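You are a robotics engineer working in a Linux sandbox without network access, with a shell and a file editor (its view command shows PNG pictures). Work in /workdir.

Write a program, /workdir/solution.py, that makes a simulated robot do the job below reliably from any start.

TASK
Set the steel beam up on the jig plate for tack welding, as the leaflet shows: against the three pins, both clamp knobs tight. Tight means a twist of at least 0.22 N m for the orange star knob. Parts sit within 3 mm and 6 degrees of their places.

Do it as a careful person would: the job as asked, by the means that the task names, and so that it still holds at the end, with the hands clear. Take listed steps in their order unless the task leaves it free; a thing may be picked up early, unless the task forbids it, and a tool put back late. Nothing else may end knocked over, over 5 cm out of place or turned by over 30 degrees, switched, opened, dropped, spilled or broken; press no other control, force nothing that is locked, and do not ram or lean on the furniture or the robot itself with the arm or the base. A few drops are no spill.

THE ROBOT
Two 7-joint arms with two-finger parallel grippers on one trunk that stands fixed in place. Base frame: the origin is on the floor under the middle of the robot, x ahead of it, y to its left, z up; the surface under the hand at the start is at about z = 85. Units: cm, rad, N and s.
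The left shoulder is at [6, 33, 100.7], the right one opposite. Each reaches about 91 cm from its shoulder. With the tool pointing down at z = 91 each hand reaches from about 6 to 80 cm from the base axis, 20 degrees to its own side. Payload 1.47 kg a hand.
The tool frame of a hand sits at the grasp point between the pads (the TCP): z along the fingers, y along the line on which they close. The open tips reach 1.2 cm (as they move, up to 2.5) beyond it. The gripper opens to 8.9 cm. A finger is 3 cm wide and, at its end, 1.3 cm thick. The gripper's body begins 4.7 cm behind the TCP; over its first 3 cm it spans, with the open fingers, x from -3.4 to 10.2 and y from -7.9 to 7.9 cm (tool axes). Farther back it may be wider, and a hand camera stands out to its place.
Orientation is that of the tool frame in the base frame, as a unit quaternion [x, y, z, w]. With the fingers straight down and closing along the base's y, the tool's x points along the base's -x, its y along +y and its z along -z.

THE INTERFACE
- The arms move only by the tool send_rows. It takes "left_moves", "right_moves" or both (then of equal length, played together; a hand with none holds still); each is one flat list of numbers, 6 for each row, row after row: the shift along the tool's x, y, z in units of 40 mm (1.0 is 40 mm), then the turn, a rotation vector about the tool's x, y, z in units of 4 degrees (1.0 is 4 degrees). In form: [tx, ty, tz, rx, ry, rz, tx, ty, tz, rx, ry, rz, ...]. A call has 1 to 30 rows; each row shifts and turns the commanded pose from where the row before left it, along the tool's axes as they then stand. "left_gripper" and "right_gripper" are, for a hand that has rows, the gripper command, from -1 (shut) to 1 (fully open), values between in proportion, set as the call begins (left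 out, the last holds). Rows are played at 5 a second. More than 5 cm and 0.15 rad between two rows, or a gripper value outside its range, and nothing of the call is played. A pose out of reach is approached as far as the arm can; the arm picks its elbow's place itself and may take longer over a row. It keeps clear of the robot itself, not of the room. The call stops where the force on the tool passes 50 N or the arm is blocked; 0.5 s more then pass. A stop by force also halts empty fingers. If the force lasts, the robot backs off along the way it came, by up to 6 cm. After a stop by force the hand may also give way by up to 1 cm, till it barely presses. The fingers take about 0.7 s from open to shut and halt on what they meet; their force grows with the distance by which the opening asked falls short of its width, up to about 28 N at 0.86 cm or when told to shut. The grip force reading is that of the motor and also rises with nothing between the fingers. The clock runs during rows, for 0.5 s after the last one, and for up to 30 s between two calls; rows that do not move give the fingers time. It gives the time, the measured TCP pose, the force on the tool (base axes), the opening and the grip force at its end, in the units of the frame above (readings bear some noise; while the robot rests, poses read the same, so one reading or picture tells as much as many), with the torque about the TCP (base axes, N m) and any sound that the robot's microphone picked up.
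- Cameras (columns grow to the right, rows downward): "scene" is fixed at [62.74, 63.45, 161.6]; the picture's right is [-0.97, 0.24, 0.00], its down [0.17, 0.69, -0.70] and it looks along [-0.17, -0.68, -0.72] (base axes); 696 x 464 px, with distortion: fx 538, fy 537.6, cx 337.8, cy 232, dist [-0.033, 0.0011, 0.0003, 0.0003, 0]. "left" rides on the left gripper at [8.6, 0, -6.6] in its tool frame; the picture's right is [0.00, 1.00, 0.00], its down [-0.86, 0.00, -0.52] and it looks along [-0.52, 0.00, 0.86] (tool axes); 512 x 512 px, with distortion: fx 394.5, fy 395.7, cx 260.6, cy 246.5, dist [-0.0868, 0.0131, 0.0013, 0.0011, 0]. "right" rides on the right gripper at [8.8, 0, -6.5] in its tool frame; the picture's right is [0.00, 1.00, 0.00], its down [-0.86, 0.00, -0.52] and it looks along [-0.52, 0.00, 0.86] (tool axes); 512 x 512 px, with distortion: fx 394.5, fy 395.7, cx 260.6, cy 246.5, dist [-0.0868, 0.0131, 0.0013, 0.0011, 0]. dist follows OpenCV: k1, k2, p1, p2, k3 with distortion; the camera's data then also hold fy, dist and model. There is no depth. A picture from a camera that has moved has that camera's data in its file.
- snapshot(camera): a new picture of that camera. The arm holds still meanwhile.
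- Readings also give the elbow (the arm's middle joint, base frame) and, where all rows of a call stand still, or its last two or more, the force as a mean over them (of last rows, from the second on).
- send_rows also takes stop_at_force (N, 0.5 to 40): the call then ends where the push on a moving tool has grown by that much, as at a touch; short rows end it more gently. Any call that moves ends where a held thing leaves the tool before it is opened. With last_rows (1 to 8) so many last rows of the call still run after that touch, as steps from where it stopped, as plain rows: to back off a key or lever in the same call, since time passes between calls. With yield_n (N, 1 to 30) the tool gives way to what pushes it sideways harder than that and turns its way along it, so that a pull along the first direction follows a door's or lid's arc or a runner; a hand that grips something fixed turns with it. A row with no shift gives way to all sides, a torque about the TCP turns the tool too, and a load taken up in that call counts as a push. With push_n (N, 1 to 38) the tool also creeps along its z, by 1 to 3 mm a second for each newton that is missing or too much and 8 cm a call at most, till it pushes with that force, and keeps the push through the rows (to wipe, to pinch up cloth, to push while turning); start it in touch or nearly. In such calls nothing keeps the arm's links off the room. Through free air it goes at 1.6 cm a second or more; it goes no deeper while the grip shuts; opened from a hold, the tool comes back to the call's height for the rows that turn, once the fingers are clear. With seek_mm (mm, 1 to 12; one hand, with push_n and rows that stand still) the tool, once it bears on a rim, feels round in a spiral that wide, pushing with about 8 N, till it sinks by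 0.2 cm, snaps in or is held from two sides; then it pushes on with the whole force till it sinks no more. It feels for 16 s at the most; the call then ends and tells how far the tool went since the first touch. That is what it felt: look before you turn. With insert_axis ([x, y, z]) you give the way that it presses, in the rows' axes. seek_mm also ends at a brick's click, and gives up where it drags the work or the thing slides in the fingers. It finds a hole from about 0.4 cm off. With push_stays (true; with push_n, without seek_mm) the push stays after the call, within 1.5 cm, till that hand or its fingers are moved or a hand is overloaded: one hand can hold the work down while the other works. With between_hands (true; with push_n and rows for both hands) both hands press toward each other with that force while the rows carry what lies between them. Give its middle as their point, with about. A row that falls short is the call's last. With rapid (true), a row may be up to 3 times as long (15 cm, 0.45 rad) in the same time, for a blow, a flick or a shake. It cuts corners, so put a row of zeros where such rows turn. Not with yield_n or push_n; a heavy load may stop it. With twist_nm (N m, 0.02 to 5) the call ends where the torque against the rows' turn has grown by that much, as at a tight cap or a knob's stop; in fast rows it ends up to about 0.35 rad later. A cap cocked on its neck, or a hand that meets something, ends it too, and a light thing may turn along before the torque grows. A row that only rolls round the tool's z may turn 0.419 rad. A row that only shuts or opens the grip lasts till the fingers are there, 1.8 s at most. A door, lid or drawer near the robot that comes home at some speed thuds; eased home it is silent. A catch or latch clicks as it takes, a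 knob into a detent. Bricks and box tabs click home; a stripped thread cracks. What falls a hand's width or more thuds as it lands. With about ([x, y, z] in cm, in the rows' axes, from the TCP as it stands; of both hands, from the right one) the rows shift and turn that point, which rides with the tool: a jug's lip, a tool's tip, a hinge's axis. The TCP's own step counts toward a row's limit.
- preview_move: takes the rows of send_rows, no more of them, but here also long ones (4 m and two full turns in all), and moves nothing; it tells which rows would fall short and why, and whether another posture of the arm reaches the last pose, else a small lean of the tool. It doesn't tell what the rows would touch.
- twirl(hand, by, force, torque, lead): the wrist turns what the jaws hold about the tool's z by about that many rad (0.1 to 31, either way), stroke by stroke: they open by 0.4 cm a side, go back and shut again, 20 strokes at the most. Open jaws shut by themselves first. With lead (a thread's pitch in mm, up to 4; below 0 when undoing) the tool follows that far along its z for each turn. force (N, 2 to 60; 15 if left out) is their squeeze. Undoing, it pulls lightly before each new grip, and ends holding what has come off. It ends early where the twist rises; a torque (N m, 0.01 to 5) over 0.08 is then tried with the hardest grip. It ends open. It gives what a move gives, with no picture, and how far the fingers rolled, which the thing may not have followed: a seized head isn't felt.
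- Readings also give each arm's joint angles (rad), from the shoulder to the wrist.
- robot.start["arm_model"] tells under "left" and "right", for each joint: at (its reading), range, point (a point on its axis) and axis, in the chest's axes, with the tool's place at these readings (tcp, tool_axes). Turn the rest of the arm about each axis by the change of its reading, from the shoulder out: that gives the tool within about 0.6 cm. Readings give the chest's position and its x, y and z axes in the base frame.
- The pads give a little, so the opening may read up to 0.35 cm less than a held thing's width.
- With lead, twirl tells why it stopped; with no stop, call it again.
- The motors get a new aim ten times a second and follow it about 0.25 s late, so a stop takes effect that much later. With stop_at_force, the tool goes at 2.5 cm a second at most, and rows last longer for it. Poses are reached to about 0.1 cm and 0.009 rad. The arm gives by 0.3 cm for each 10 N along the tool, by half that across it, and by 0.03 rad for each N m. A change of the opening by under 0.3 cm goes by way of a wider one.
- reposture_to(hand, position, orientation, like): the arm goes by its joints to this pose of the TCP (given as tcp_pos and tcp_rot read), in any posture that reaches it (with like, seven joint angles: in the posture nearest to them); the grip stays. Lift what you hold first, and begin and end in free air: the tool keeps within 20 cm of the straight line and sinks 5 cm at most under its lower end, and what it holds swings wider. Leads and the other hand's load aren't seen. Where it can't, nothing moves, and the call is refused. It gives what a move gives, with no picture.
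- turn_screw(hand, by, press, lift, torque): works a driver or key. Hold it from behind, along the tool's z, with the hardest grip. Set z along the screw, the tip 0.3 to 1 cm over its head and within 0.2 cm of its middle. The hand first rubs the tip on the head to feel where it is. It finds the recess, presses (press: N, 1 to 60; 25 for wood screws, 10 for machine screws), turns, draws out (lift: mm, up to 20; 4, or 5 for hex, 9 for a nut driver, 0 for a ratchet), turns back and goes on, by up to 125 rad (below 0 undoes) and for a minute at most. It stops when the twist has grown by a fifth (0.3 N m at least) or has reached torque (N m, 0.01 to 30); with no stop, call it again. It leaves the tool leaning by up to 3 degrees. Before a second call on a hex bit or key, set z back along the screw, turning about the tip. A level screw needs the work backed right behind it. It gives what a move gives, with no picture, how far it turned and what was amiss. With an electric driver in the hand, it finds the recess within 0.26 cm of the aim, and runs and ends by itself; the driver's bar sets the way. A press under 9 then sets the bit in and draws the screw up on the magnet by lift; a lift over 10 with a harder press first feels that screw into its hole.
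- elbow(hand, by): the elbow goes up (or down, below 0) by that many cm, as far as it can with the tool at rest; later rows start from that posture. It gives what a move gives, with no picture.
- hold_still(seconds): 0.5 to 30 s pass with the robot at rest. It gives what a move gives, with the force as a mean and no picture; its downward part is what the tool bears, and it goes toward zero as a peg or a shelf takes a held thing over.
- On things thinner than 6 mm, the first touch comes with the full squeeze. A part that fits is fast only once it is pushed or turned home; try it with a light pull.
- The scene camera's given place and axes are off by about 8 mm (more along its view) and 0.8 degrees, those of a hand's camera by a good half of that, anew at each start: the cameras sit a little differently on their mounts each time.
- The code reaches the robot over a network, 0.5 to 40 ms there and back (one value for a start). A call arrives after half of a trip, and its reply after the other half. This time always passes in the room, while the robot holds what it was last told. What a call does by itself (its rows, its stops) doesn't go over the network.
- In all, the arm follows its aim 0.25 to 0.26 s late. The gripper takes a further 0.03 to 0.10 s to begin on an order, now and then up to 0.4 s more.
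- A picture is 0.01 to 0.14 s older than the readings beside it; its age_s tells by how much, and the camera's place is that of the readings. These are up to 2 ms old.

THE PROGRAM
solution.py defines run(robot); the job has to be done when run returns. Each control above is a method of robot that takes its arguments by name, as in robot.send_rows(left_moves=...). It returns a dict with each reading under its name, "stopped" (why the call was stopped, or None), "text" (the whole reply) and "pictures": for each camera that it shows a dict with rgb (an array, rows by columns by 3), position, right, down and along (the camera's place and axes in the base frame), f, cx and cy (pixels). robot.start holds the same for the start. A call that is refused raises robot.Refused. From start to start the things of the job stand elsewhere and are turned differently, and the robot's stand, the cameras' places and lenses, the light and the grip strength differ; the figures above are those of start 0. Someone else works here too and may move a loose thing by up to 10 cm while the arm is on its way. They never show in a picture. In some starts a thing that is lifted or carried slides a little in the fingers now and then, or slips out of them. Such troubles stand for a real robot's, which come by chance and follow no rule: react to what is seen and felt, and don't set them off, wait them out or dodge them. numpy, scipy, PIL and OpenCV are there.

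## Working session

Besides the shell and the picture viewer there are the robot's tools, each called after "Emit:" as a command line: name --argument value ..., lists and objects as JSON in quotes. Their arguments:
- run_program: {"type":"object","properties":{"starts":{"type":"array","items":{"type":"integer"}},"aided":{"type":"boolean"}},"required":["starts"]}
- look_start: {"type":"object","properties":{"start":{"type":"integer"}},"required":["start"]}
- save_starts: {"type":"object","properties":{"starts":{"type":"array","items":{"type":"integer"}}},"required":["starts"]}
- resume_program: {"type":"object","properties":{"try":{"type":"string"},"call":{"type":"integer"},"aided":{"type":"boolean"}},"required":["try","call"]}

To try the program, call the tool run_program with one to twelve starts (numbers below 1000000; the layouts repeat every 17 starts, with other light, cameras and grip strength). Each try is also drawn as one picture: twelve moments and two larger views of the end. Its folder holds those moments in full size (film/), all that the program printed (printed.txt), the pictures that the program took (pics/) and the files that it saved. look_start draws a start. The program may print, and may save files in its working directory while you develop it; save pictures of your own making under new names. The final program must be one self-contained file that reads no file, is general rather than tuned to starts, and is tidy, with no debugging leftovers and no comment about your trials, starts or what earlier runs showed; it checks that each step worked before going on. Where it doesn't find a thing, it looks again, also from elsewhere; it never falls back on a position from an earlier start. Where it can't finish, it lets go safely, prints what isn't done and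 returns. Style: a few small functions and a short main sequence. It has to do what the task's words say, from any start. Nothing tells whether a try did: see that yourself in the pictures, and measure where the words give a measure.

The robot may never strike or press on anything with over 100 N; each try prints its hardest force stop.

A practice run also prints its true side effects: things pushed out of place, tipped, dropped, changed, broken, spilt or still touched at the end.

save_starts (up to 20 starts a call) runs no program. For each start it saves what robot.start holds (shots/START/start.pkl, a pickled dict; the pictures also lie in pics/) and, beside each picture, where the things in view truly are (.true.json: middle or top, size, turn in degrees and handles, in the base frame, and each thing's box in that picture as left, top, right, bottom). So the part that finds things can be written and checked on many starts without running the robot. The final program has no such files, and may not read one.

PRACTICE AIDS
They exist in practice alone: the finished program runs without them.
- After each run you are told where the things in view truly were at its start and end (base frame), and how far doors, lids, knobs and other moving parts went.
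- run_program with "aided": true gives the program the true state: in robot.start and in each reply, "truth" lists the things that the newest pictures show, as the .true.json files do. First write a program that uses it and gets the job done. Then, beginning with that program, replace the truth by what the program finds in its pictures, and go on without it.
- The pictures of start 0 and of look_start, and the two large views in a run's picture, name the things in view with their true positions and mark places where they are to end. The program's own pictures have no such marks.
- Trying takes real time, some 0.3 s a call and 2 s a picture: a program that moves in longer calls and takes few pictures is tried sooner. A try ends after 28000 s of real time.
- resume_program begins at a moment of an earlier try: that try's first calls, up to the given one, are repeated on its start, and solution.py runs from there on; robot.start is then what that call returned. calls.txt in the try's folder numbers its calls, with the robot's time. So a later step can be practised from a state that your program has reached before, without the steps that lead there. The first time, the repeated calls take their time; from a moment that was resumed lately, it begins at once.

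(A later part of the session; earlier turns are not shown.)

```bash
cd /workdir/dev; cat src/f_handling.py src/f_plate.py src/g_job.py
```

```text
# ---------------------------------------------------------------- taking and setting parts

@dataclass
class Grip:
    """How a kind of part is held. Each pinch is a cost, a point between the pads and the fingertips' least height."""
    width: float
    yaws: tuple
    pinches: list
    pitches: tuple = (0,)
    entry: float = 0.0  # how far above its seat the part first meets something
    over: float = 0.0  # from how far above its seat it must come straight down
    short: float = 0.0  # how far above its seat the fingers must let go
    sways: tuple = (0,)  # how far the part can lean in its holder

    def holds(self):
        """The poses of the tool in the part's frame, each with its cost, the cheapest first."""
        holds = []
        for (cost, *point, low), yaw, pitch in itertools.product(self.pinches, self.yaws, self.pitches):
            a = np.radians(pitch)
            depth = (point[2] - low - 1.55 * abs(np.sin(a))) / np.cos(a) - tip_depth(self.width)
            holds.append((cost + abs(pitch) / 10, shift(*point) @ turn(z=yaw) @ DOWN @ turn(y=pitch) @ shift(z=depth)))
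        return sorted(holds, key=lambda hold: hold[0])


PITCHES = (0, 7, 14, 20, 26, 32, -7, -14, -20)
GRIPS = {
    PIN: Grip(2.46, (0,), [(0, 0, 0, 1.8, 0.6)], PITCHES, entry=1.4),
    POST: Grip(2.3, (0,), [(0, 0, 0, 1.2, 0.3), (1, 0, 0, 1.4, 0.9)], PITCHES, entry=1.4),
    WIDE: Grip(5.6, (0,), [(abs(x), x, 0, 0.3, 0.06) for x in (0, -1.5, 1.5)], entry=0.3),
    WEB: Grip(0.6, (0,), [(abs(x), x, 0, 3.5, 1.8) for x in (0, -1.5, 1.5)], entry=0.5, sways=(0, 5, -5, 9, -9, 12, -12)),
    GUSSET: Grip(0.6, (90,), [(0, 0, 0, 3.9, 3.3)], PITCHES, entry=2.3, over=5.8, short=1.35),
    STRAP: Grip(2.16, (90, -90), [(0, 0, -0.9, 0.5, -0.5)], PITCHES, entry=1.6),
    KNOB: Grip(3.2, (0,), [(0, 0, 0, 2.0, 0.7)], entry=0.6),
    NARROW: Grip(2.78, (0,), [(abs(x), x, 0, 0.3, -0.5) for x in (0, -1.5, 1.5)], (0, 7, -7), entry=0.5),
}
PLAY = 1.2
IN_HAND = np.array([0.3, 0.03, 0.3, 0.003, 0.05, 0.005])


def stances(bench, arm, part, pose, hold, rise):
    """The ways round in which the arm can hold a part at a pose and lift it: cost, roll and the part's pose."""
    found = []
    for symmetry in part.shape.symmetries:
        tool = pose @ symmetry @ hold
        top = moved(tool, rise * pose[:3, 2])
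        if arm.reaches(tool) and arm.reaches(top):
            room = min(bench.room(arm, raised(tool, z), GRIPS[part.shape].width + PLAY, part) for z in (0, 2, 5))
            roll = arm.split(tool)[5]
            cost = 2 * max(0, 0.6 - room) + 0.5 * max(0, 2 - arm.spare_reach(top)) + max(0, abs(roll - 180) - 130) / 30
            if room > 0:
                found.append((cost, roll, pose @ symmetry))
    return found


def plan_grasp(bench, arm, part, seat):
    """The best way to take a part and set it on a seat: the hold, the part's pose as it is taken, and the seat."""
    grip, best, plan = GRIPS[part.shape], np.inf, None
    now = arm.split(arm.pose)[5]
    for (cost, hold), sway in itertools.product(grip.holds(), grip.sways):
        cost += abs(sway) / 4
        if cost < best:
            takes = stances(bench, arm, part, part.pose @ about((0, 0, 0.2), turn(x=sway)), hold, 1.7)
            sets = takes and stances(bench, arm, part, raised(seat, grip.short), hold, grip.entry - grip.short + 0.3)
            for (c1, roll1, taken), (c2, roll2, put) in itertools.product(takes, sets):
                total = cost + c1 + c2 + (abs(roll1 - now) + abs(roll2 - roll1)) / 300
                if total < best:
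                    best, plan = total, (hold, taken, raised(put, -grip.short))
    note('plan', part.shape.name, best, plan and (arm.split(plan[1] @ plan[0]), arm.split(plan[2] @ plan[0])))  #dbg
    return plan


def take(bench, arm, part, hold, taken):
    """Looks at a part from close by, grips it and draws it out of its holder."""
    grip = GRIPS[part.shape]
    grasp = inv(part.pose) @ taken @ hold
    bench.travel(arm, raised(taken @ hold, part.corners[:, 2].max() - taken[2, 3] + 3 - carry(hold, (0, 0, 2.4))[2]), grip.width + PLAY)
    view, before = arm.look(), part.pose
    align([part], [view], bench.things, RESTING, capture=10)
    note('take', part.shape.name, part.pose[:3, 3] - before[:3, 3], bench.score(part, [view]))  #dbg
    show(view, bench.things)  #dbg
    if bench.score(part, [view]) < 0.4:
        raise Trouble(f"the {part.shape.name} is not where it was")
    tool = part.pose @ grasp
    if norm(part.centre - carry(before, part.shape.centre)) > 0.2:
        arm.play(arm.way(arm.pose, arm.within_reach(raised(tool, arm.pose[2, 3] - tool[2, 3] - 1)), 2))
    if arm.play(arm.way(arm.pose, tool, 0.6), stop_at_force=8):
        raise Trouble(f"the fingers met something beside the {part.shape.name}")
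    arm.steer(tool, 0.12, 2)
    off = inv(tool) @ arm.pose
    arm.set_opening(0)
    note('gripped', off[:3, 3], arm.opening, arm.force)  #dbg
    if abs(arm.opening - grip.width + 0.15) > 0.35:
        raise Trouble(f"the fingers did not close on the {part.shape.name}")
    arm.load, arm.hold = part, shift(-off[0, 3], 0, -off[2, 3]) @ inv(hold)
    if arm.slide(2 * taken[:3, 2], 0.5, stop_at_force=25):
        raise Trouble(f"the {part.shape.name} does not come free")


def follow_jig(bench, view):
    """Corrects the places of the plate and of the beam on it from a new view."""
    for group in ([bench.plate] + bench.fitted(PIN, POST, STRAP, KNOB), bench.fitted(WIDE, WEB, GUSSET)):
        if group:
            before = group[0].pose
            align(group, [view], bench.things, RESTING * 0.1)
            note('follow', group[0].shape.name, group[0].pose[:3, 3] - before[:3, 3], heading(inv(before) @ group[0].pose), bench.score(group[0], [view]))  #dbg


def check_load(bench, arm, view):
    """Measures how the part sits in the fingers, in case it has slid."""
    part = arm.load
    seen = Thing(part.shape, part.pose)
    align([seen], [view], bench.obstacles(part), IN_HAND, frame=arm.pose @ shift(z=1.5), capture=6)
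    change = norm(view.project(seen.corners) - view.project(part.corners), axis=1)[view.shows(part.corners)].mean()
    d = inv(arm.pose) @ seen.pose  #dbg
    note('load', d[:3, 3] - arm.hold[:3, 3], np.degrees(rotvec(d @ inv(arm.hold))), 'px', change, bench.score(part, [view]), agreement(seen, [view], bench.obstacles(part)))  #dbg
    show(view, bench.things)  #dbg
    if change > 4:
        part.pose, arm.hold = seen.pose, inv(arm.pose) @ seen.pose


def bring(bench, arm, support, place):
    """Carries the load over its place on a support, and lines it up just short of going in."""
    grip = GRIPS[arm.load.shape]
    bench.travel(arm, raised(support.pose @ place, max(grip.entry + 1.3, grip.over)) @ inv(arm.hold))
    view = arm.look()
    follow_jig(bench, view)
    check_load(bench, arm, view)
    line_up(arm, raised(support.pose @ place, grip.entry))


def line_up(arm, pose):
    """Comes down on a pose in short steps, each of which takes out what the arm's friction left over."""
    for height in (0.85, 0.55, 0.3, 0.2, 0.15):
        tool = arm.within_reach(raised(pose, height) @ inv(arm.hold))
        arm.play(arm.way(arm.pose, tool, 1.0) if arm.pose[2, 3] - tool[2, 3] > 1 else [tool])
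        if height < 0.6 and norm((arm.load.pose - pose)[:2, 3]) < 0.06:
            break
    note('lined up', arm.load.pose[:3, 3] - pose[:3, 3], np.degrees(rotvec(arm.load.pose @ inv(pose))))  #dbg


def press_in(arm, seat):
    """Lowers the load till it bears on something; tells how far above its seat that is."""
    stopped = arm.slide((seat[2, 3] - arm.load.pose[2, 3] - 0.5) * UP, 0.2, stop_at_force=7)
    note('press', arm.load.pose[:3, 3] - seat[:3, 3], arm.force, bool(stopped))  #dbg
    return arm.load.pose[2, 3] - seat[2, 3]


def insert(arm, seat):
    """Sets the load into its seat, feeling round for the way in if need be."""
    grip = GRIPS[arm.load.shape]
    for _ in range(3):
        if press_in(arm, raised(seat, grip.short + 0.5 * bool(grip.short))) < 0.22:
            return
        arm.play([arm.pose] * 3, push_n=10, seek_mm=4, insert_axis=(-arm.pose[2, :3]).tolist())
        note('seek', arm.load.pose[:3, 3] - seat[:3, 3], arm.force)  #dbg
    raise Trouble(f"the {arm.load.shape.name} does not go in")


def let_go(bench, arm):
    """Opens the fingers and lifts them off the part."""
    part, arm.load = arm.load, None
    arm.set_opening(GRIPS[part.shape].width + PLAY)
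    rise = part.corners[:, 2].max() + 1.5 - carry(arm.pose, (0, 0, 2.4))[2] + 1.55 * abs(arm.pose[2, 0])
    arm.play([arm.within_reach(p) for p in arm.way(arm.pose, raised(arm.pose, rise), 1.5)])


def confirm(bench, arm, part, support, place):
    """Checks in a new picture that a part sits in its place."""
    view = arm.look()
    part.pose = support.pose @ place
    align([part], [view], bench.things, LOOSE * 0.2)
    off = inv(support.pose @ place) @ part.pose
    note('confirm', part.shape.name, off[:3, 3], np.degrees(rotvec(off)), bench.score(part, [view]))  #dbg
    show(view, bench.things)  #dbg
    if norm(off[:3, 3]) > 0.45 or bench.score(part, [view]) < 0.4:
        raise Trouble(f"the {part.shape.name} does not sit in its place")
    part.pose, part.fitted = support.pose @ place, True


# ---------------------------------------------------------------- drawing the plate within reach

BEAM = shift(-10 + 1.23 + HALF_BEAM, 7.5 - 1.23 - 2.8)
NEEDED = ([[shift(*at, 7.1) @ DOWN] for at in STUDS] + [[BEAM @ shift(z=7.9) @ DOWN]]
          + [[BEAM @ shift(x, 0, 6.5) @ turn(x=a) @ shift(z=2.5) @ DOWN for a in (-26, 0, 26)] for x in (-NOTCH, NOTCH)])
HOOK = 2.4


def least_spare_reach(arm, plates):
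    """For poses of the plate, the spare reach at the hardest of the tool poses that the job needs."""
    return np.min([np.max([arm.spare_reach(plates @ tool) for tool in tools], 0) for tools in NEEDED], 0)


def pulled(plate, stud, pull):
    """Where the plate gets to when a stud is pulled along; friction spread over its face resists its turning."""
    for _ in range(3):
        at = carry(plate, (*stud, 0))
        lever = at - plate[:3, 3]
        spin = np.cross(lever, pull / 3)[2] / (10 ** 2 + lever @ lever)
        plate = moved(about(at, twist([0, 0, 0, 0, 0, spin])) @ plate, pull / 3)
    return plate


def plate_margins(bench, plates):
    """How much room the plate has beyond the needed toward each thing near it, and toward the bench's edge."""
    rim = carry(shift(z=-0.5), edge_points([rectangle((-12.5, 12.5), (-10, 10), 0)], 1.5)[0])
    points = np.concatenate([carry(plate, rim) for plate in plates])
    near = [t for t in bench.obstacles(bench.plate, bench.top) if t.corners[:, 2].min() < plates[0, 2, 3] - 1.6]
    margins = [depth_outside(points, t.solids).reshape(len(plates), -1).min(1) - 1.2 for t in near]
    inside = carry(inv(bench.top.pose), plates[:, :3, 3])[:, 1] - bench.top.shape.corners[:, 1].min()
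    return np.array(margins + [inside - 4.6])


def plan_pull(bench):
    """The first of the few pulls on the studs that best bring the work within the left arm's reach."""
    arm = bench.left
    allowed = plate_margins(bench, bench.plate.pose[None]).clip(max=0)
    pulls = [(stud, length * way) for stud in STUDS for length in (1.5, 3, 5) for way in circle(1, 0, sides=18)]
    front, best = [(0.0, bench.plate.pose, None)], (np.inf, None)
    for _ in range(5):
        tries = [(cost + 0.5 + 0.1 * norm(pull), pulled(plate, stud, pull), first or (stud, pull))
                 for cost, plate, first in front for stud, pull in pulls
                 if max(norm((carry(plate, (*stud, 0)) + s * pull - arm.shoulder)[:2]) for s in (0, 1)) < 80]
        plates = np.array([t[1] for t in tries])
        short = (1.2 - least_spare_reach(arm, plates)).clip(0)
        costs = np.array([t[0] for t in tries]) + 4 * short + 100 * (plate_margins(bench, plates) < allowed).any(0)
        order = np.argsort(costs)
        _, distinct = np.unique(plates[order][:, :2, [0, 3]].dot(np.diag([12, 1])).round(), axis=0, return_index=True)
        front = [tries[i] for i in order[np.sort(distinct)[:14]] if costs[i] < 100]
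        if front and costs[order[0]] < best[0]:
            best = (costs[order[0]], front[0][2])
        if not front or not short[order[0]]:
            break
    return best[1]


def pull_stud(bench, stud, pull):
    """Puts the fingers over a stud and draws it along with one pad."""
    arm, way = bench.left, unit(pull)
    at = carry(bench.plate.pose, (*stud, STUD_TOP - 1))
    tools = [shift(*at) @ turn(z=np.degrees(np.arctan2(way[1], way[0])) + side) @ DOWN @ shift(z=1 - tip_depth(HOOK))
             for side in (90, -90)]
    tool = min(tools, key=lambda t: abs(arm.split(t)[5] - 180) + 0.2 * abs(arm.split(t)[5] - arm.split(arm.pose)[5]))
    for offset in (3 * UP, pull + 1.1 * way):
        tool = moved(arm.within_reach(moved(tool, offset), at + offset), -offset)
    bench.travel(arm, raised(tool, 4), HOOK)
    if arm.play(arm.way(arm.pose, tool, 0.6), stop_at_force=8):
        note('missed stud')  #dbg
    else:
        arm.slide(pull + 1.1 * way, 0.5)
        arm.slide(-1.2 * way, 0.6)
    arm.play([arm.within_reach(p) for p in arm.way(arm.pose, raised(arm.pose, 5), 2)])


def relocate_plate(bench):
    arm = bench.left
    view = bench.view_of(bench.plate.pose[:3, 3], 27, np.clip(arm.split(arm.pose)[5], 70, 290))
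    bench.plate.pose = spot(bench, PLATE, view, bench.plate.pose[:3, 3], 30)[1]
    align([bench.plate], [view], bench.things, RESTING, reaches=(6, 4, 3, 2, 2))
    note('plate', bench.plate.pose[:3, 3], heading(bench.plate.pose), bench.score(bench.plate, [view]), least_spare_reach(arm, bench.plate.pose))  #dbg
    if bench.score(bench.plate, [view]) < SURE:
        raise Trouble("the jig plate is not to be seen")


def draw_plate_near(bench):
    """Draws the empty plate toward the left arm till the arm can work on it with the tool upright."""
    for _ in range(10):
        if least_spare_reach(bench.left, bench.plate.pose) > 0.75:
            return
        pull = plan_pull(bench)
        if pull is None:
            return
        expected = pulled(bench.plate.pose, *pull)
        note('pull', pull, 'expect', expected[:3, 3], heading(expected))  #dbg
        pull_stud(bench, *pull)
        bench.plate.pose = expected
        relocate_plate(bench)
# ---------------------------------------------------------------- the job

STEPS = ([(PIN, PLATE, shift(*at)) for at in PIN_HOLES]
         + [(WIDE, PLATE, BEAM), (WEB, WIDE, shift(z=0.6))]
         + [(GUSSET, WEB, shift(x)) for x in (-NOTCH, NOTCH)]
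         + [(POST, PLATE, shift(*at)) for at in POST_HOLES]
         + [(STRAP, PLATE, shift(*at, 2.0)) for at in STUDS]
         + [(KNOB, PLATE, shift(*at, 3.0)) for at in STUDS]
         + [(NARROW, WEB, shift(z=4.5))])


def slide_to_pins(bench, arm):
    """Slides the held flange against the two side pins and then against the end pin."""
    for direction in ((0, 1, 0), (-1, 0, 0)):
        stopped = arm.slide(bench.plate.pose[:3, :3] @ direction * 0.9, 0.1, stop_at_force=5)
        note('slide', (inv(bench.plate.pose) @ arm.load.pose)[:3, 3], arm.force, bool(stopped))  #dbg


def tighten(bench, arm):
    """Runs the held knob down its stud till it is tight."""
    for _ in range(4):
        reply = arm.read(bench.robot.twirl(hand=arm.side, by=31, force=25, torque=0.35, lead=1.25))
        note('twirl', reply['text'][:reply['text'].find('left_tcp')], reply['text'][reply['text'].find('left_elbow'):reply['text'].find('right_tcp')], reply['text'][-300:], reply['stopped'], arm.pose[:3, 3])  #dbg
        if reply["stopped"]:
            break


def free_spots(bench, part):
    """Poses in which a part could rest on the board with room round it, the roomiest first."""
    others = bench.obstacles(part, bench.board, bench.top)
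    spots = [bench.board.pose @ shift(x, y, -part.shape.foot) @ turn(z=yaw)
             for x, y, yaw in grid(range(-10, 11, 2), np.linspace(-12, 12, 17), (0, 45, 90, 135))]
    spots = [s for s in spots if min(a.spare_reach(raised(s @ DOWN, 5)) for a in (bench.left, bench.right)) > 0]
    room = [gap([Thing(part.shape, s)], others) for s in spots]
    return [spots[i] for i in np.argsort(room)[::-1] if room[i] > 0.8]


def calibrate_right(bench):
    view = bench.view_of(bench.board.centre, 37, 290, bench.right)
    for capture in (24, 6):
        align(bench.things, [view], bench.things, FIXED, mount_spread=MOUNT, capture=capture)
    note('right mount', view.mount[:3, 3], 100 * rotvec(view.mount), bench.score(bench.board, [view]))  #dbg


def relay(bench, part, seat):
    """The right hand moves a part to a spot on the board that the left can reach."""
    arm, lying = bench.right, part.pose
    for spot in free_spots(bench, part)[:30]:
        plan = plan_grasp(bench, arm, part, spot)
        part.pose = spot
        onward = plan and plan_grasp(bench, bench.left, part, seat)
        part.pose = lying
        if onward:
            break
    else:
        raise Trouble(f"the {part.shape.name} is out of reach")
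    hold, taken, spot = plan
    note('relay to', carry(inv(bench.board.pose), spot[:3, 3]), heading(inv(bench.board.pose) @ spot))  #dbg
    bench.travel(bench.left, raised(bench.left.pose, 8))
    bench.left.park()
    calibrate_right(bench)
    take(bench, arm, part, hold, taken)
    bench.travel(arm, raised(spot, 2) @ inv(arm.hold))
    check_load(bench, arm, arm.look())
    arm.play(arm.way(arm.pose, raised(spot, 0.6) @ inv(arm.hold), 1))
    press_in(arm, spot)
    let_go(bench, arm)
    bench.travel(arm, raised(arm.pose, 10))
    arm.park()


def fit(bench, shape, support_shape, place):
    arm = bench.left
    support = bench.plate if support_shape is PLATE else bench.fitted(support_shape)[0]
    loose = [p for p in bench.parts if p.shape is shape and not p.fitted]
    part = min(loose, key=lambda p: norm(p.centre - arm.shoulder))
    plan = plan_grasp(bench, arm, part, support.pose @ place)
    if not plan:
        relay(bench, part, support.pose @ place)
        plan = plan_grasp(bench, arm, part, support.pose @ place)
    hold, taken, seat = plan
    place = inv(support.pose) @ seat
    take(bench, arm, part, hold, taken)
    if shape is WIDE:
        bring(bench, arm, support, shift(0.4, -0.4) @ place)
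        press_in(arm, support.pose @ place)
        arm.slide(0.1 * UP)
        slide_to_pins(bench, arm)
    elif shape is KNOB:
        bring(bench, arm, support, place)
        press_in(arm, support.pose @ place)
        tighten(bench, arm)
    else:
        bring(bench, arm, support, place)
        insert(arm, support.pose @ place)
    let_go(bench, arm)
    confirm(bench, arm, part, support, place)


def run(robot):
    bench = Bench(robot)
    survey(bench)
    draw_plate_near(bench)
    for step in STEPS:
        fit(bench, *step)
```

```bash
cd /workdir/dev; cat devtail.py build.py base.py lg sheet.py t10.py; ls ../runs ../shots | head -60; ls ../runs/010*
```

```text
# ================= development wrapper =================
import pickle, time, traceback, base64, zlib
np.set_printoptions(precision=2, suppress=True, linewidth=200)
LOG = []
class Spy:
    def __init__(s, robot):
        s._r = robot; s.start = robot.start; s.Refused = robot.Refused; s.calls = 0; s.t = 0
    def __getattr__(s, name):
        f = getattr(s._r, name)
        def g(**k):
            r = f(**k); s.calls += 1; s.t = r.get('time_s', s.t); s.last = r
            side = 'right' if ('right_moves' in k or k.get('hand') == 'right' or k.get('camera') == 'right') else 'left'
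            extra = [l for l in r['text'].split('\n') if not l.split(':')[0].startswith(('left_', 'right_', 'time_s', 'chest', 'left joints allow', 'right joints allow'))]
            if name == 'snapshot': LOG.append('      #%d snapshot %s age %s' % (s.calls, np.round(r['pictures'][side]['position'], 3).tolist(), r['pictures'][side].get('age_s')))
            elif name != 'preview_move':
                LOG.append('      #%d t%.1f %s n%d %s p%s F%s T%s w%.2f J%s e%.0f %s' % (s.calls, s.t, name, len(k.get(side + '_moves', [])) // 6, {a: b for a, b in k.items() if 'moves' not in a and a != 'camera'}, r[side + '_tcp_pos'], r[side + '_force'], r[side + '_wrist_torque'], r[side + '_gripper_width'], np.round(r[side + '_joint angles'], 1).tolist(), r[side + '_elbow'][2], '' if name == 'snapshot' else ' | '.join(extra).replace('the force on the tool changed by as much as was asked; the commanded pose now lies on the row\'s line, as far along as the tool got', 'touch')))
            return r
        return g
SPY = None
def _fmt(x):
    if isinstance(x, (float, np.floating)): return '%.2f' % x
    if isinstance(x, (list, tuple)): return '(' + ' '.join(map(_fmt, x)) + ')'
    return str(x)
def note(*a): LOG.append(' '.join(map(_fmt, a)))
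def show(view, things):
    im = cv2.resize(np.clip(view.colour[..., ::-1], 0, 255).astype(np.uint8), None, fx=2, fy=2, interpolation=cv2.INTER_CUBIC)
    for t in things:
        for p in view.trace(t, things)[1]: cv2.circle(im, tuple(np.rint(((p + .5) * 2 - .5) * 16).astype(int)), 14, (0, 0, 255), -1, cv2.LINE_AA, 4)
    cv2.imwrite('o%03d.jpg' % SPY.calls, im)
    pickle.dump(dict(tool=view.tool, mount=view.mount, things=[(t.shape.name, t.pose, t.fitted) for t in things]), open('o%03d.pkl' % SPY.calls, 'wb'))
SHAPES = {s.name: s for s in (PLATE, BOARD, *HOLDERS)}
def save_state(bench, step):
    pack = lambda t: t and (t.shape.name, t.pose, t.fitted, t.shape.corners)
    d = dict(step=step, calls=SPY.calls, mounts=[bench.left.mount, bench.right.mount], parts=[pack(t) for t in bench.parts], **{k: pack(getattr(bench, k)) for k in ('plate', 'board', 'top', 'leaflet')})
    pickle.dump(d, open('state%02d.pkl' % step, 'wb'))
def load_state(bench, d):
    un = lambda t: t and Thing(SHAPES.get(t[0]) or slab_shape(t[0], t[3]), t[1], t[2])
    bench.left.mount[:], bench.right.mount[:] = d['mounts']; bench.parts = [un(t) for t in d['parts']]
    for k in ('plate', 'board', 'top', 'leaflet'): setattr(bench, k, un(d[k]))
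_run, _fit, _survey, _print = run, fit, survey, print
def print(*a): note('PRINT', *a); _print(*a)
def fit(bench, *step):
    i = [k for k, s in enumerate(STEPS) if s[2] is step[2]][0]
    if STATE and i < STATE['step']: return
    note('=== step', i, step[0].name, 'call', SPY.calls, 't', SPY.t, 'cpu', time.process_time()); save_state(bench, i)
    if i >= STOP: raise SystemExit
    return _fit(bench, *step)
def survey(bench):
    if STATE: SPY.calls = STATE['calls']; load_state(bench, STATE)
    else: _survey(bench)
def run(robot):
    global SPY
    SPY = Spy(robot); t0 = time.time()
    if STATE: SPY.start = dict(STATE_START, **robot.start)
    try: _run(SPY)
    except SystemExit: pass
    except Exception: note(traceback.format_exc()); _print(traceback.format_exc()[-400:])
    note('end t', SPY.t, 'calls', SPY.calls, 'real', time.time() - t0, 'cpu', time.process_time()); _print(LOG[-1])
    open('log.txt', 'w').write('\n'.join(LOG) + '\n')
"""build.py final | build.py dev [stop=N] [resume=runs/NNN_startS:step]"""
import sys,glob,os,pickle,base64,re
os.chdir(os.path.dirname(os.path.abspath(__file__)))
src='\n\n\n'.join(open(f).read().strip('\n') for f in sorted(glob.glob('src/*.py')))+'\n'
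opt=dict(a.split('=') for a in sys.argv[2:])
if sys.argv[1]=='final':
    src=''.join(l for l in src.splitlines(True) if not l.rstrip().endswith('#dbg'))
else:
    src+=open('devtail.py').read()+'STOP = %s\nSTATE = None\n'%opt.get('stop',99)
    if 'resume' in opt:
        run,step=opt['resume'].split(':'); run=glob.glob('../runs/'+run+'*')[0]; raw=open(f'{run}/state{int(step):02d}.pkl','rb').read()
        st=pickle.load(open('../shots/0/start.pkl','rb')); st={k:st[k] for k in ('chest position','arm_model')}
        src+='STATE = pickle.loads(base64.b64decode(%r))\nSTATE_START = %r\n'%(base64.b64encode(raw),st); print(run,'call',pickle.loads(raw)['calls'])
    if 'extra' in opt: src+=open(opt['extra']).read()
compile(src,'solution.py','exec'); open('../solution.py','w').write(src); print(len(src.splitlines()),'lines')
import pickle,json,time,sys,glob,os
_here=os.path.dirname(os.path.abspath(__file__))
_src='\n'.join(open(f).read() for f in sorted(glob.glob(_here+'/src/*.py')))
open('/tmp/sol_src.py','w').write(_src)
exec(compile(_src,'/tmp/sol_src.py','exec'))
def note(*a): print(*a)
def show(*a): pass
np.set_printoptions(precision=2,suppress=True,linewidth=200)
def truth(s): return json.load(open(f'{_here}/../shots/{s}/pics/000_scene.true.json'))['things']
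def draw(view,things,scale=2,others=None):
    im=cv2.resize(np.clip(view.colour[...,::-1],0,255).astype(np.uint8),None,fx=scale,fy=scale,interpolation=cv2.INTER_CUBIC)
    for t in things:
        _,px,_=view.trace(t,things if others is None else others)
        for p in px: cv2.circle(im,tuple(np.rint(((p+.5)*scale-.5)*16).astype(int)),14,(0,0,255),-1,cv2.LINE_AA,4)
    return im
def rundir(n): return glob.glob(f'{_here}/../runs/{n}*')[0]
def picture(run,call,cam='left'):
    snaps=[int(l.split()[0]) for l in open(rundir(run)+'/calls.txt') if 'snapshot' in l]
    files=sorted(x[:-5] for x in glob.glob(rundir(run)+'/pics/*.json') if '/000_' not in x and 'true' not in x)
    f=files[snaps.index(call)-len(snaps)] if call else f'{rundir(run)}/pics/000_{cam}'; d=json.load(open(f+'.json')); d['rgb']=cv2.imread(f+'.png')[...,::-1].copy(); return d
def start_of(run): return pickle.load(open(f'{_here}/../shots/{int(rundir(run).split("start")[-1])%17}/start.pkl','rb'))
def rview(run,call,mount,opening=8.9,cam='left'):
    d=start_of(run); T=shift(*d[cam+'_tcp_pos']); T[:3,:3]=Rotation.from_quat(d[cam+'_tcp_rot']).as_matrix()
    rel=inv(View(d['pictures'][cam]).stated)@T; p=picture(run,call,cam)
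    return View(p,mount,View(p).stated@rel,opening)
def fake(run):
    class R: start=start_of(run)
    return Bench(R)
def ideal(s):
    d=pickle.load(open(f'{_here}/../shots/{s}/start.pkl','rb'))
    class R: start=d
    b=Bench(R); t=truth(s); g=lambda n:[x for x in t if n in x['name']]
    b.plate=Thing(PLATE,shift(*g('jig plate')[0]['centre'][:2],86.9)@turn(z=g('jig plate')[0]['yaw']))
    B=shift(*g('board')[0]['centre'][:2],87)@turn(z=-135); b.board=Thing(BOARD,B)
    b.top = Thing(slab_shape("bench", grid((-70, 70), (-20, 60), (-6, -2))), B)
    b.leaflet = Thing(slab_shape("leaflet", np.vstack([rectangle((-50, 50), (17.4 + 0.4 * z, 37), z - 2) for z in (0, 28)])), B)
    b.parts=[Thing(sh,B@h) for sh,hs in HOLDERS.items() for h in hs if sh not in (POST,KNOB)]
    b.parts+=[Thing(POST,shift(*x['centre'][:2],x['foot_top_z'][0]+1.4)) for x in g('post')]+[Thing(KNOB,shift(*x['centre'][:2],87)@turn(z=x['yaw'])) for x in g('knob')]
    return b
#!/bin/bash
# lg run from to : log with calls ; lg run : notes only
f=$(ls /workdir/runs/$1*/log.txt)
if [ -z "$2" ]; then grep -v '^      #\|^travel' $f | cut -c1-200; else sed -n "/$2/,/${3:-^end t}/p" $f | grep -v ' snapshot ' | sed 's/ J\[[^]]*\]//; s/send_rows //; s/^ *//; s/\(\.[0-9][0-9]\)[0-9][0-9]*/\1/g; s/left_gripper/g/' | cut -c1-${4:-220}; fi
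import sys,cv2,glob,numpy as np
run=glob.glob('/workdir/runs/'+sys.argv[1]+'*')[0]; box=[int(x) for x in sys.argv[2].split(',')]; ims=[]
for c in sys.argv[3:]:
    im=cv2.imread(f'{run}/o{int(c):03d}.jpg')[box[1]:box[3],box[0]:box[2]]; im=(255*(im/255.)**.7).astype(np.uint8); cv2.putText(im,c,(5,20),0,.7,(0,255,0),2); ims.append(im)
n=max(1,min(len(ims),2000//ims[0].shape[1]))
while len(ims)%n: ims.append(ims[0]*0)
cv2.imwrite('/workdir/pics/a.png',np.vstack([np.hstack(ims[i:i+n]) for i in range(0,len(ims),n)]))
from base import *
import base; base.note=lambda *a:0
for s in map(int,sys.argv[1:]):
    b=ideal(s); t0=time.time(); out=[]
    for k in range(10):
        sp=least_spare_reach(b.left,b.plate.pose)
        if sp>.75: break
        p=plan_pull(b)
        if p is None: break
        b.plate.pose=pulled(b.plate.pose,*p); out.append('%d:%.1f'%(p[0][0],norm(p[1])))
    L=inv(b.board.pose)@b.plate.pose
    print(s,out,'spare %.1f'%sp,L[:2,3],'%.0f'%heading(L),'%.0fs'%(time.time()-t0),end=' | '); t0=time.time()
    for shape,sup,place in STEPS:
        arm=b.left; support=b.plate if sup is PLATE else b.fitted(sup)[0]; seat=support.pose@place
        part=min([p for p in b.parts if p.shape is shape and not p.fitted],key=lambda p:norm(p.centre-arm.shoulder))
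        plan=plan_grasp(b,arm,part,seat)
        if not plan:
            lying=part.pose;ok=None
            for n,spot in enumerate(free_spots(b,part)[:30]):
                pl=plan_grasp(b,b.right,part,spot); part.pose=spot; ok=pl and plan_grasp(b,arm,part,seat); part.pose=lying
                if ok: break
            print(shape.name,'relay' if ok else 'FAIL',n,(inv(b.board.pose)@spot)[:2,3],end=' ')
        else: print('%.0f'%angle(-UP,(plan[1]@plan[0])[:3,2]),end=' ')
        part.pose,part.fitted=seat,True
    print('%.0fs'%(time.time()-t0))
../runs:
002_start7
003_start0
004_start15
005_start2
006_start2
007_start13
008_start13
009_start13
010_start13

../shots:
0
1
10
11
12
13
14
15
16
2
3
4
5
6
7
8
9
calls.txt
film
film.png
log.txt
o094.jpg
o094.pkl
o100.jpg
o100.pkl
o107.jpg
o107.pkl
o109.jpg
o109.pkl
o115.jpg
o115.pkl
o122.jpg
o122.pkl
o124.jpg
o124.pkl
o130.jpg
o130.pkl
o138.jpg
o138.pkl
o140.jpg
o140.pkl
o145.jpg
o145.pkl
o154.jpg
o154.pkl
o156.jpg
o156.pkl
o163.jpg
o163.pkl
o174.jpg
o174.pkl
o176.jpg
o176.pkl
pics
printed.txt
solution.py
state04.pkl
state05.pkl
state06.pkl
state07.pkl
state08.pkl
state09.pkl
```

View /workdir/start0/pics/000_scene.png

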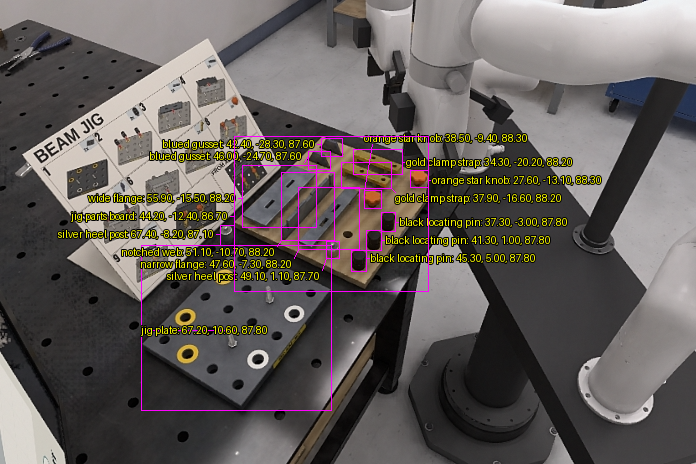

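```bash
cd /workdir/dev; ./lg 010 '=== step 8' | tail -40; tail -5 ../runs/010*/calls.txt | cut -c1-300; cat ../runs/010*/printed.txt | tail -5 | cut -c1-300
```

```text
press [ 0.02 -0.06  1.18] [-0.4 -0.2 -0.3] True
#170 t279.7 n3 {'push_n': 10, 'seek_mm': 4, 'insert_axis': [-0.03, -0.00, 0.99]} p[68.63, 40.64, 89.6] F[0.5, 0.0, -0.1] T[-0.01, 0.03, -0.01] w2.28 e116 the left tool went since the first touch: [-0.16, 0.04, -1.17] | s
seek [-0.05 -0.02  0.05] [ 0.5  0.  -0.1]
#171 t281.2 n3 {'stop_at_force': 7} p[68.62, 40.63, 89.6] F[-0.2, -0.6, 0.9] T[-0.02, 0.03, 0.0] w2.28 e116 stopped in row 3 (left hand): touch
press [-0.06 -0.04  0.05] [-0.2 -0.6  0.9] True
#172 t282.1 n1 {'g': -0.21} p[68.62, 40.63, 89.59] F[0.0, -0.2, 0.8] T[0.0, 0.03, 0.01] w3.48 e116 
#173 t283.5 n4 {} p[68.77, 40.69, 93.62] F[0.6, 0.7, 0.0] T[-0.01, -0.02, -0.02] w3.48 e117 
confirm heel post [-0.03  0.05 -0.01] [ 0.1  -0.41  0.  ] 0.75
=== step 9 clamp strap call 174 t 283.50 cpu 8.61
plan clamp strap 0.86 ([ 37.95  -2.48  90.29  -0.     0.   183.  ] [72.42 30.5  90.89  0.    0.   44.39])
travel 2 21
#175 t289.4 n21 {'g': -0.24} p[37.66, -2.61, 94.89] F[0.0, -0.2, 0.1] T[-0.01, 0.01, 0.03] w3.40 e128 
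take clamp strap [-0.1   0.08  0.  ] 0.67
#177 t292.2 n9 {'stop_at_force': 8} p[38.04, -2.33, 90.46] F[-0.2, -0.4, -0.7] T[-0.01, 0.0, -0.01] w3.40 e127 
#178 t292.9 n1 {} p[37.92, -2.37, 90.35] F[0.8, -0.4, 0.5] T[0.01, -0.01, 0.0] w3.40 e127 
#179 t293.8 n1 {'g': -1.0} p[37.9, -2.4, 90.37] F[-1.5, 0.7, 0.5] T[-0.04, -0.05, -0.01] w2.18 e127 
gripped [ 0.03 -0.07 -0.06] 2.18 [-1.5  0.7  0.5]
#180 t295.2 n4 {'stop_at_force': 25} p[37.92, -2.38, 92.28] F[0.3, 0.2, -1.3] T[0.0, 0.02, 0.0] w2.18 e128 
travel 4 23
#181 t299.0 n23 {} p[61.23, 20.05, 97.82] F[-0.8, 1.0, -1.8] T[-0.19, -0.01, 0.02] w0.01 e125 stopped in row 16 (left hand): the held thing left the tool; the commanded pose is now the measured one
Traceback (most recent call last):
File "solution.py", line 1154, in run
try: _run(SPY)
~~~~^^^^^
File "solution.py", line 1097, in run
fit(bench, *step)
~~~^^^^^^^^^^^^^^
File "solution.py", line 1146, in fit
return _fit(bench, *step)
File "solution.py", line 1087, in fit
bring(bench, arm, support, place)
~~~~~^^^^^^^^^^^^^^^^^^^^^^^^^^^^
File "solution.py", line 985, in bring
bench.travel(arm, raised(support.pose @ place, grip.entry + 1.3) @ inv(arm.hold))
~~~~~~~~~~~~^^^^^^^^^^^^^^^^^^^^^^^^^^^^^^^^^^^^^^^^^^^^^^^^^^^^^^^^^^^^^^^^^^^^^
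File "solution.py", line 705, in travel
raise Trouble(stopped)
<run_path>.Trouble: stopped in row 16 (left hand): the held thing left the tool; the commanded pose is now the measured one

end t 299.00 calls 181 real 263.59 cpu 9.23
177 292.2 s send_rows
178 292.9 s send_rows
179 293.8 s send_rows
180 295.2 s send_rows
181 299.0 s send_rows
  File "solution.py", line 705, in travel
    raise Trouble(stopped)
<run_path>.Trouble: stopped in row 16 (left hand): the held thing left the tool; the commanded pose is now the measured one

end t 299.00 calls 181 real 263.59 cpu 9.23
```

View /workdir/runs/010_start13/film.png

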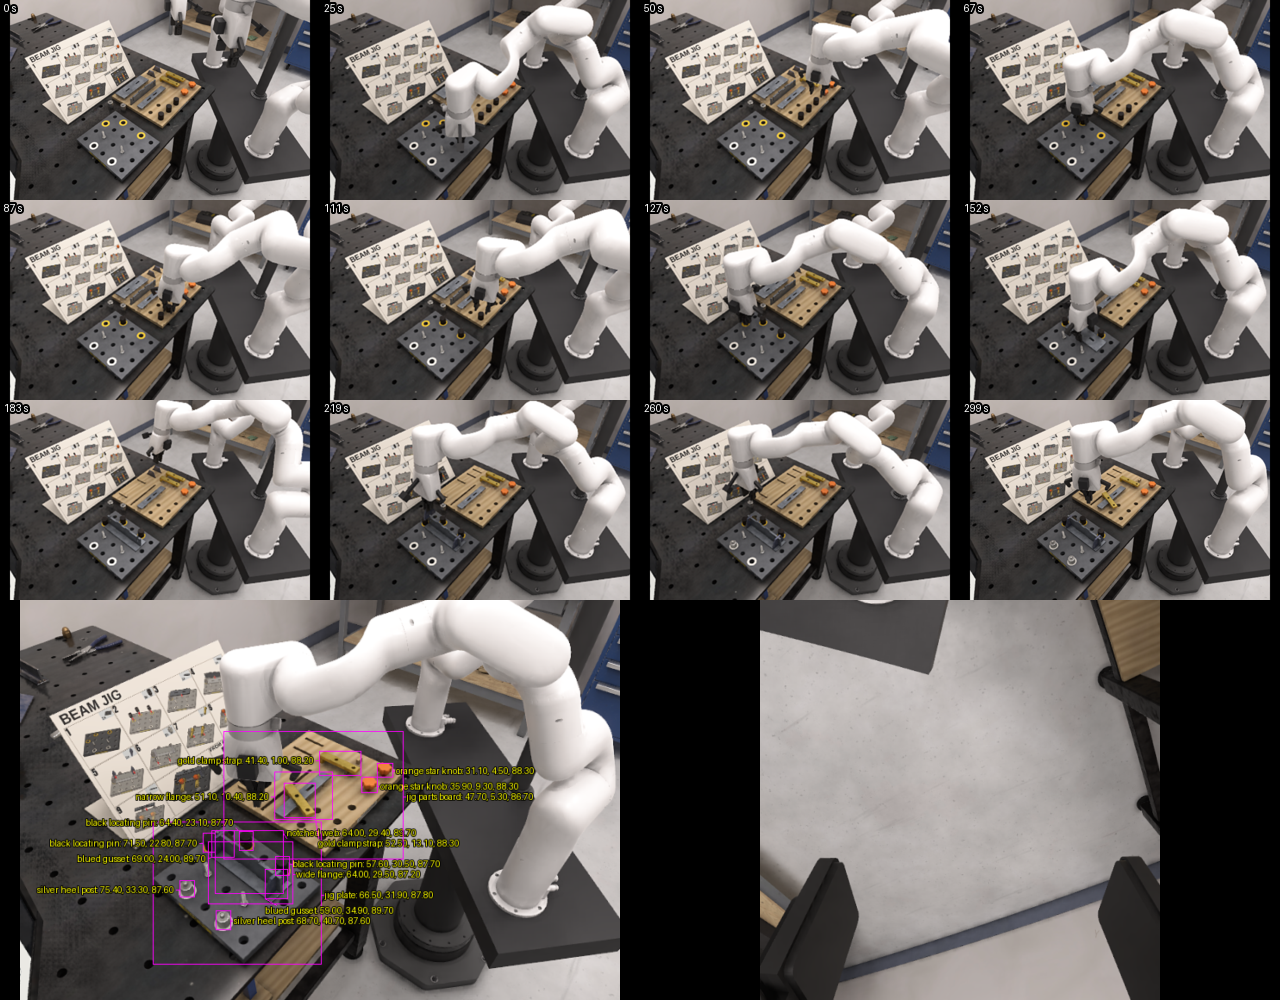

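```bash
cd /workdir/dev; python build.py dev
```

```text
1310 lines
```

Emit:
run_program --starts '[0,11,12,15]'

```text
start 0: the program ran to its end; ended at 37 s after 17 calls; force stops 0; side effects: none; picture: runs/011_start0/film.png
truly, at the start (base frame, cm): jig plate middle [67.2, 10.6, 87.8], turned -135.0 degrees; black locating pin middle [45.3, 5.0, 87.8], turned -135.0 degrees; black locating pin middle [41.3, 1.0, 87.8], turned -135.0 degrees; black locating pin middle [37.3, -3.0, 87.8], turned -135.0 degrees; wide flange middle [55.9, -15.5, 88.2], turned -135.0 degrees; notched web middle [51.1, -10.7, 88.2], turned -135.0 degrees; blued gusset middle [46.0, -24.7, 87.6], turned -45.0 degrees; blued gusset middle [42.4, -28.3, 87.6], turned -45.0 degrees; narrow flange middle [47.6, -7.3, 88.2], turned -135.0 degrees; silver heel post middle [49.1, 1.1, 87.7], turned -135.0 degrees; gold clamp strap middle [37.9, -16.6, 88.2], turned -135.0 degrees; silver heel post middle [67.4, -8.2, 87.1], turned 63.0 degrees; gold clamp strap middle [34.3, -20.2, 88.2], turned -135.0 degrees; orange star knob middle [38.5, -9.4, 88.3], turned -109.0 degrees; orange star knob middle [27.6, -13.1, 88.3], turned -135.0 degrees; jig parts board middle [44.2, -12.4, 86.7], turned -135.0 degrees
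truly, at the end (base frame, cm): jig plate middle [67.2, 10.6, 87.8], turned -135.0 degrees; black locating pin middle [45.3, 5.0, 87.8], turned -135.0 degrees; black locating pin middle [41.3, 1.0, 87.8], turned -135.0 degrees; black locating pin middle [37.3, -3.0, 87.8], turned -135.0 degrees; wide flange middle [55.9, -15.5, 88.2], turned -135.0 degrees; notched web middle [51.1, -10.7, 88.2], turned -135.0 degrees; blued gusset middle [46.0, -24.7, 87.6], turned -45.0 degrees; blued gusset middle [42.4, -28.3, 87.6], turned -45.0 degrees; narrow flange middle [47.6, -7.3, 88.2], turned -135.0 degrees; silver heel post middle [49.1, 1.1, 87.7], turned -135.0 degrees; gold clamp strap middle [37.9, -16.6, 88.2], turned -135.0 degrees; silver heel post middle [67.4, -8.2, 87.1], turned 63.0 degrees; gold clamp strap middle [34.3, -20.2, 88.2], turned -135.0 degrees; orange star knob middle [38.5, -9.4, 88.3], turned -109.0 degrees; orange star knob middle [27.6, -13.1, 88.3], turned -135.0 degrees; jig parts board middle [44.2, -12.4, 86.7], turned -135.0 degrees
py", line 1304, in run
    try: _run(SPY)
         ~~~~^^^^^
  File "solution.py", line 1244, in run
    survey(bench)
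    ~~~~~~^^^^^^^
  File "solution.py", line 1299, in survey
    else: _survey(bench)
          ~~~~~~~^^^^^^^
  File "solution.py", line 862, in survey
    raise Trouble("not to be seen: " + ", ".join(s.name for s in missing(bench)))
<run_path>.Trouble: not to be seen: heel post

end t 36.90 calls 17 real 68.36 cpu 21.08

start 11: the program ran to its end; ended at 36 s after 17 calls; force stops 0; side effects: none; picture: runs/011_start11/film.png
truly, at the start (base frame, cm): jig plate middle [63.6, 14.2, 87.8], turned -46.0 degrees; black locating pin middle [45.3, 5.0, 87.8], turned -135.0 degrees; black locating pin middle [41.3, 1.0, 87.8], turned -135.0 degrees; black locating pin middle [37.3, -3.0, 87.8], turned -135.0 degrees; wide flange middle [55.9, -15.5, 88.2], turned -135.0 degrees; notched web middle [51.1, -10.7, 88.2], turned -135.0 degrees; blued gusset middle [46.0, -24.7, 87.6], turned -45.0 degrees; blued gusset middle [42.4, -28.3, 87.6], turned -45.0 degrees; narrow flange middle [47.6, -7.3, 88.2], turned -135.0 degrees; silver heel post middle [70.9, -2.7, 87.1], turned -51.0 degrees; gold clamp strap middle [37.9, -16.6, 88.2], turned -135.0 degrees; silver heel post middle [45.2, -2.9, 87.7], turned -135.0 degrees; gold clamp strap middle [34.3, -20.2, 88.2], turned -135.0 degrees; orange star knob middle [39.5, -7.3, 88.3], turned -151.0 degrees; orange star knob middle [29.4, -10.5, 88.3], turned 174.0 degrees; jig parts board middle [44.2, -12.4, 86.7], turned -135.0 degrees
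truly, at the end (base frame, cm): jig plate middle [63.6, 14.2, 87.8], turned -46.0 degrees; black locating pin middle [45.3, 5.0, 87.8], turned -135.0 degrees; black locating pin middle [41.3, 1.0, 87.8], turned -135.0 degrees; black locating pin middle [37.3, -3.0, 87.8], turned -135.0 degrees; wide flange middle [55.9, -15.5, 88.2], turned -135.0 degrees; notched web middle [51.1, -10.7, 88.2], turned -135.0 degrees; blued gusset middle [46.0, -24.7, 87.6], turned -45.0 degrees; blued gusset middle [42.4, -28.3, 87.6], turned -45.0 degrees; narrow flange middle [47.6, -7.3, 88.2], turned -135.0 degrees; silver heel post middle [70.9, -2.7, 87.1], turned -51.0 degrees; gold clamp strap middle [37.9, -16.6, 88.2], turned -135.0 degrees; silver heel post middle [45.2, -2.9, 87.7], turned -135.0 degrees; gold clamp strap middle [34.3, -20.2, 88.2], turned -135.0 degrees; orange star knob middle [39.5, -7.3, 88.3], turned -151.0 degrees; orange star knob middle [29.4, -10.5, 88.3], turned 174.0 degrees; jig parts board middle [44.2, -12.4, 86.7], turned -135.0 degrees
py", line 1304, in run
    try: _run(SPY)
         ~~~~^^^^^
  File "solution.py", line 1244, in run
    survey(bench)
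    ~~~~~~^^^^^^^
  File "solution.py", line 1299, in survey
    else: _survey(bench)
          ~~~~~~~^^^^^^^
  File "solution.py", line 862, in survey
    raise Trouble("not to be seen: " + ", ".join(s.name for s in missing(bench)))
<run_path>.Trouble: not to be seen: heel post

end t 36.10 calls 17 real 66.90 cpu 20.87

start 12: the program ran to its end; ended at 175 s after 98 calls; force stops 0; side effects: none; picture: runs/011_start12/film.png
truly, at the start (base frame, cm): jig plate middle [66.7, 26.4, 87.8], turned -137.0 degrees; black locating pin middle [48.8, 15.6, 87.8], turned -135.0 degrees; black locating pin middle [44.8, 11.6, 87.8], turned -135.0 degrees; black locating pin middle [40.9, 7.6, 87.8], turned -135.0 degrees; wide flange middle [59.4, -4.9, 88.2], turned -135.0 degrees; notched web middle [54.6, -0.1, 88.2], turned -135.0 degrees; blued gusset middle [49.5, -14.1, 87.6], turned -45.0 degrees; blued gusset middle [46.0, -17.7, 87.6], turned -45.0 degrees; narrow flange middle [51.1, 3.3, 88.2], turned -135.0 degrees; silver heel post middle [52.7, 11.7, 87.7], turned -135.0 degrees; gold clamp strap middle [41.4, -6.0, 88.2], turned -135.0 degrees; silver heel post middle [80.0, 14.5, 87.1], turned 130.0 degrees; gold clamp strap middle [37.9, -9.6, 88.2], turned -135.0 degrees; orange star knob middle [35.9, 2.3, 88.3], turned -135.0 degrees; orange star knob middle [30.3, -3.7, 88.3], turned -136.0 degrees; jig parts board middle [47.7, -1.8, 86.7], turned -135.0 degrees
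truly, at the end (base frame, cm): jig plate middle [66.7, 26.4, 87.8], turned -137.0 degrees; black locating pin middle [75.7, 31.4, 87.7], turned -104.0 degrees; black locating pin middle [68.1, 17.5, 87.7], turned -124.0 degrees; black locating pin middle [75.5, 24.3, 87.7], turned -107.0 degrees; wide flange middle [68.2, 23.6, 87.2], turned -136.0 degrees; notched web middle [68.2, 23.6, 89.7], turned -136.0 degrees; narrow flange middle [51.1, 3.3, 88.2], turned -135.0 degrees; silver heel post middle [52.7, 11.7, 87.7], turned -135.0 degrees; gold clamp strap middle [41.4, -6.0, 88.2], turned -135.0 degrees; silver heel post middle [80.0, 14.5, 87.1], turned 130.0 degrees; gold clamp strap middle [37.9, -9.6, 88.2], turned -135.0 degrees; orange star knob middle [35.9, 2.3, 88.3], turned -135.0 degrees; orange star knob middle [30.3, -3.7, 88.3], turned -136.0 degrees; jig leaflet middle [79.2, -8.4, 98.3], turned -135.0 degrees; jig parts board middle [47.7, -1.8, 86.7], turned -135.0 degrees
 *step)
    ~~~^^^^^^^^^^^^^^
  File "solution.py", line 1296, in fit
    return _fit(bench, *step)
  File "solution.py", line 1239, in fit
    confirm(bench, arm, part, support, place)
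    ~~~~~~~^^^^^^^^^^^^^^^^^^^^^^^^^^^^^^^^^^
  File "solution.py", line 1040, in confirm
    raise Trouble(f"the {part.shape.name} does not sit in its place")
<run_path>.Trouble: the web does not sit in its place

end t 174.90 calls 98 real 278.13 cpu 27.01

start 15: the program ran to its end; ended at 702 s after 240 calls; force stops 0; side effects: none; picture: runs/011_start15/film.png
truly, at the start (base frame, cm): jig plate middle [70.7, 21.2, 87.8], turned -135.0 degrees; black locating pin middle [48.8, 15.6, 87.8], turned -135.0 degrees; black locating pin middle [44.8, 11.6, 87.8], turned -135.0 degrees; black locating pin middle [40.9, 7.6, 87.8], turned -135.0 degrees; wide flange middle [59.4, -4.9, 88.2], turned -135.0 degrees; notched web middle [54.6, -0.1, 88.2], turned -135.0 degrees; blued gusset middle [49.5, -14.1, 87.6], turned -45.0 degrees; blued gusset middle [46.0, -17.7, 87.6], turned -45.0 degrees; narrow flange middle [51.1, 3.3, 88.2], turned -135.0 degrees; silver heel post middle [52.7, 11.7, 87.7], turned -135.0 degrees; gold clamp strap middle [41.4, -6.0, 88.2], turned -135.0 degrees; silver heel post middle [48.7, 7.7, 87.7], turned -135.0 degrees; gold clamp strap middle [37.9, -9.6, 88.2], turned -135.0 degrees; orange star knob middle [35.9, 2.3, 88.3], turned -135.0 degrees; orange star knob middle [31.1, -2.5, 88.3], turned -135.0 degrees; jig parts board middle [47.7, -1.8, 86.7], turned -135.0 degrees
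truly, at the end (base frame, cm): jig plate middle [70.7, 21.2, 87.8], turned -135.0 degrees; black locating pin middle [79.6, 26.5, 87.7], turned -120.0 degrees; black locating pin middle [72.5, 12.4, 87.7], turned -120.0 degrees; black locating pin middle [79.6, 19.4, 87.7], turned -46.0 degrees; wide flange middle [73.2, 18.8, 87.2], turned -135.0 degrees; notched web middle [73.2, 18.8, 89.7], turned -135.0 degrees; blued gusset middle [78.4, 24.1, 89.7], turned -45.0 degrees; blued gusset middle [68.0, 13.6, 89.7], turned -45.0 degrees; narrow flange middle [73.1, 18.8, 92.2], turned -135.0 degrees; silver heel post middle [61.9, 23.0, 87.6], turned -120.0 degrees; gold clamp strap middle [71.8, 27.1, 88.7], turned -135.0 degrees; silver heel post middle [68.9, 30.0, 87.6], turned -105.0 degrees; gold clamp strap middle [64.8, 20.1, 88.7], turned -135.0 degrees; orange star knob middle [72.5, 26.5, 91.2], turned 47.0 degrees; orange star knob middle [65.4, 19.4, 91.2], turned 57.0 degrees; jig leaflet middle [79.2, -8.5, 98.3], turned -135.0 degrees
end t 701.90 calls 240 real 1414.54 cpu 33.10
```

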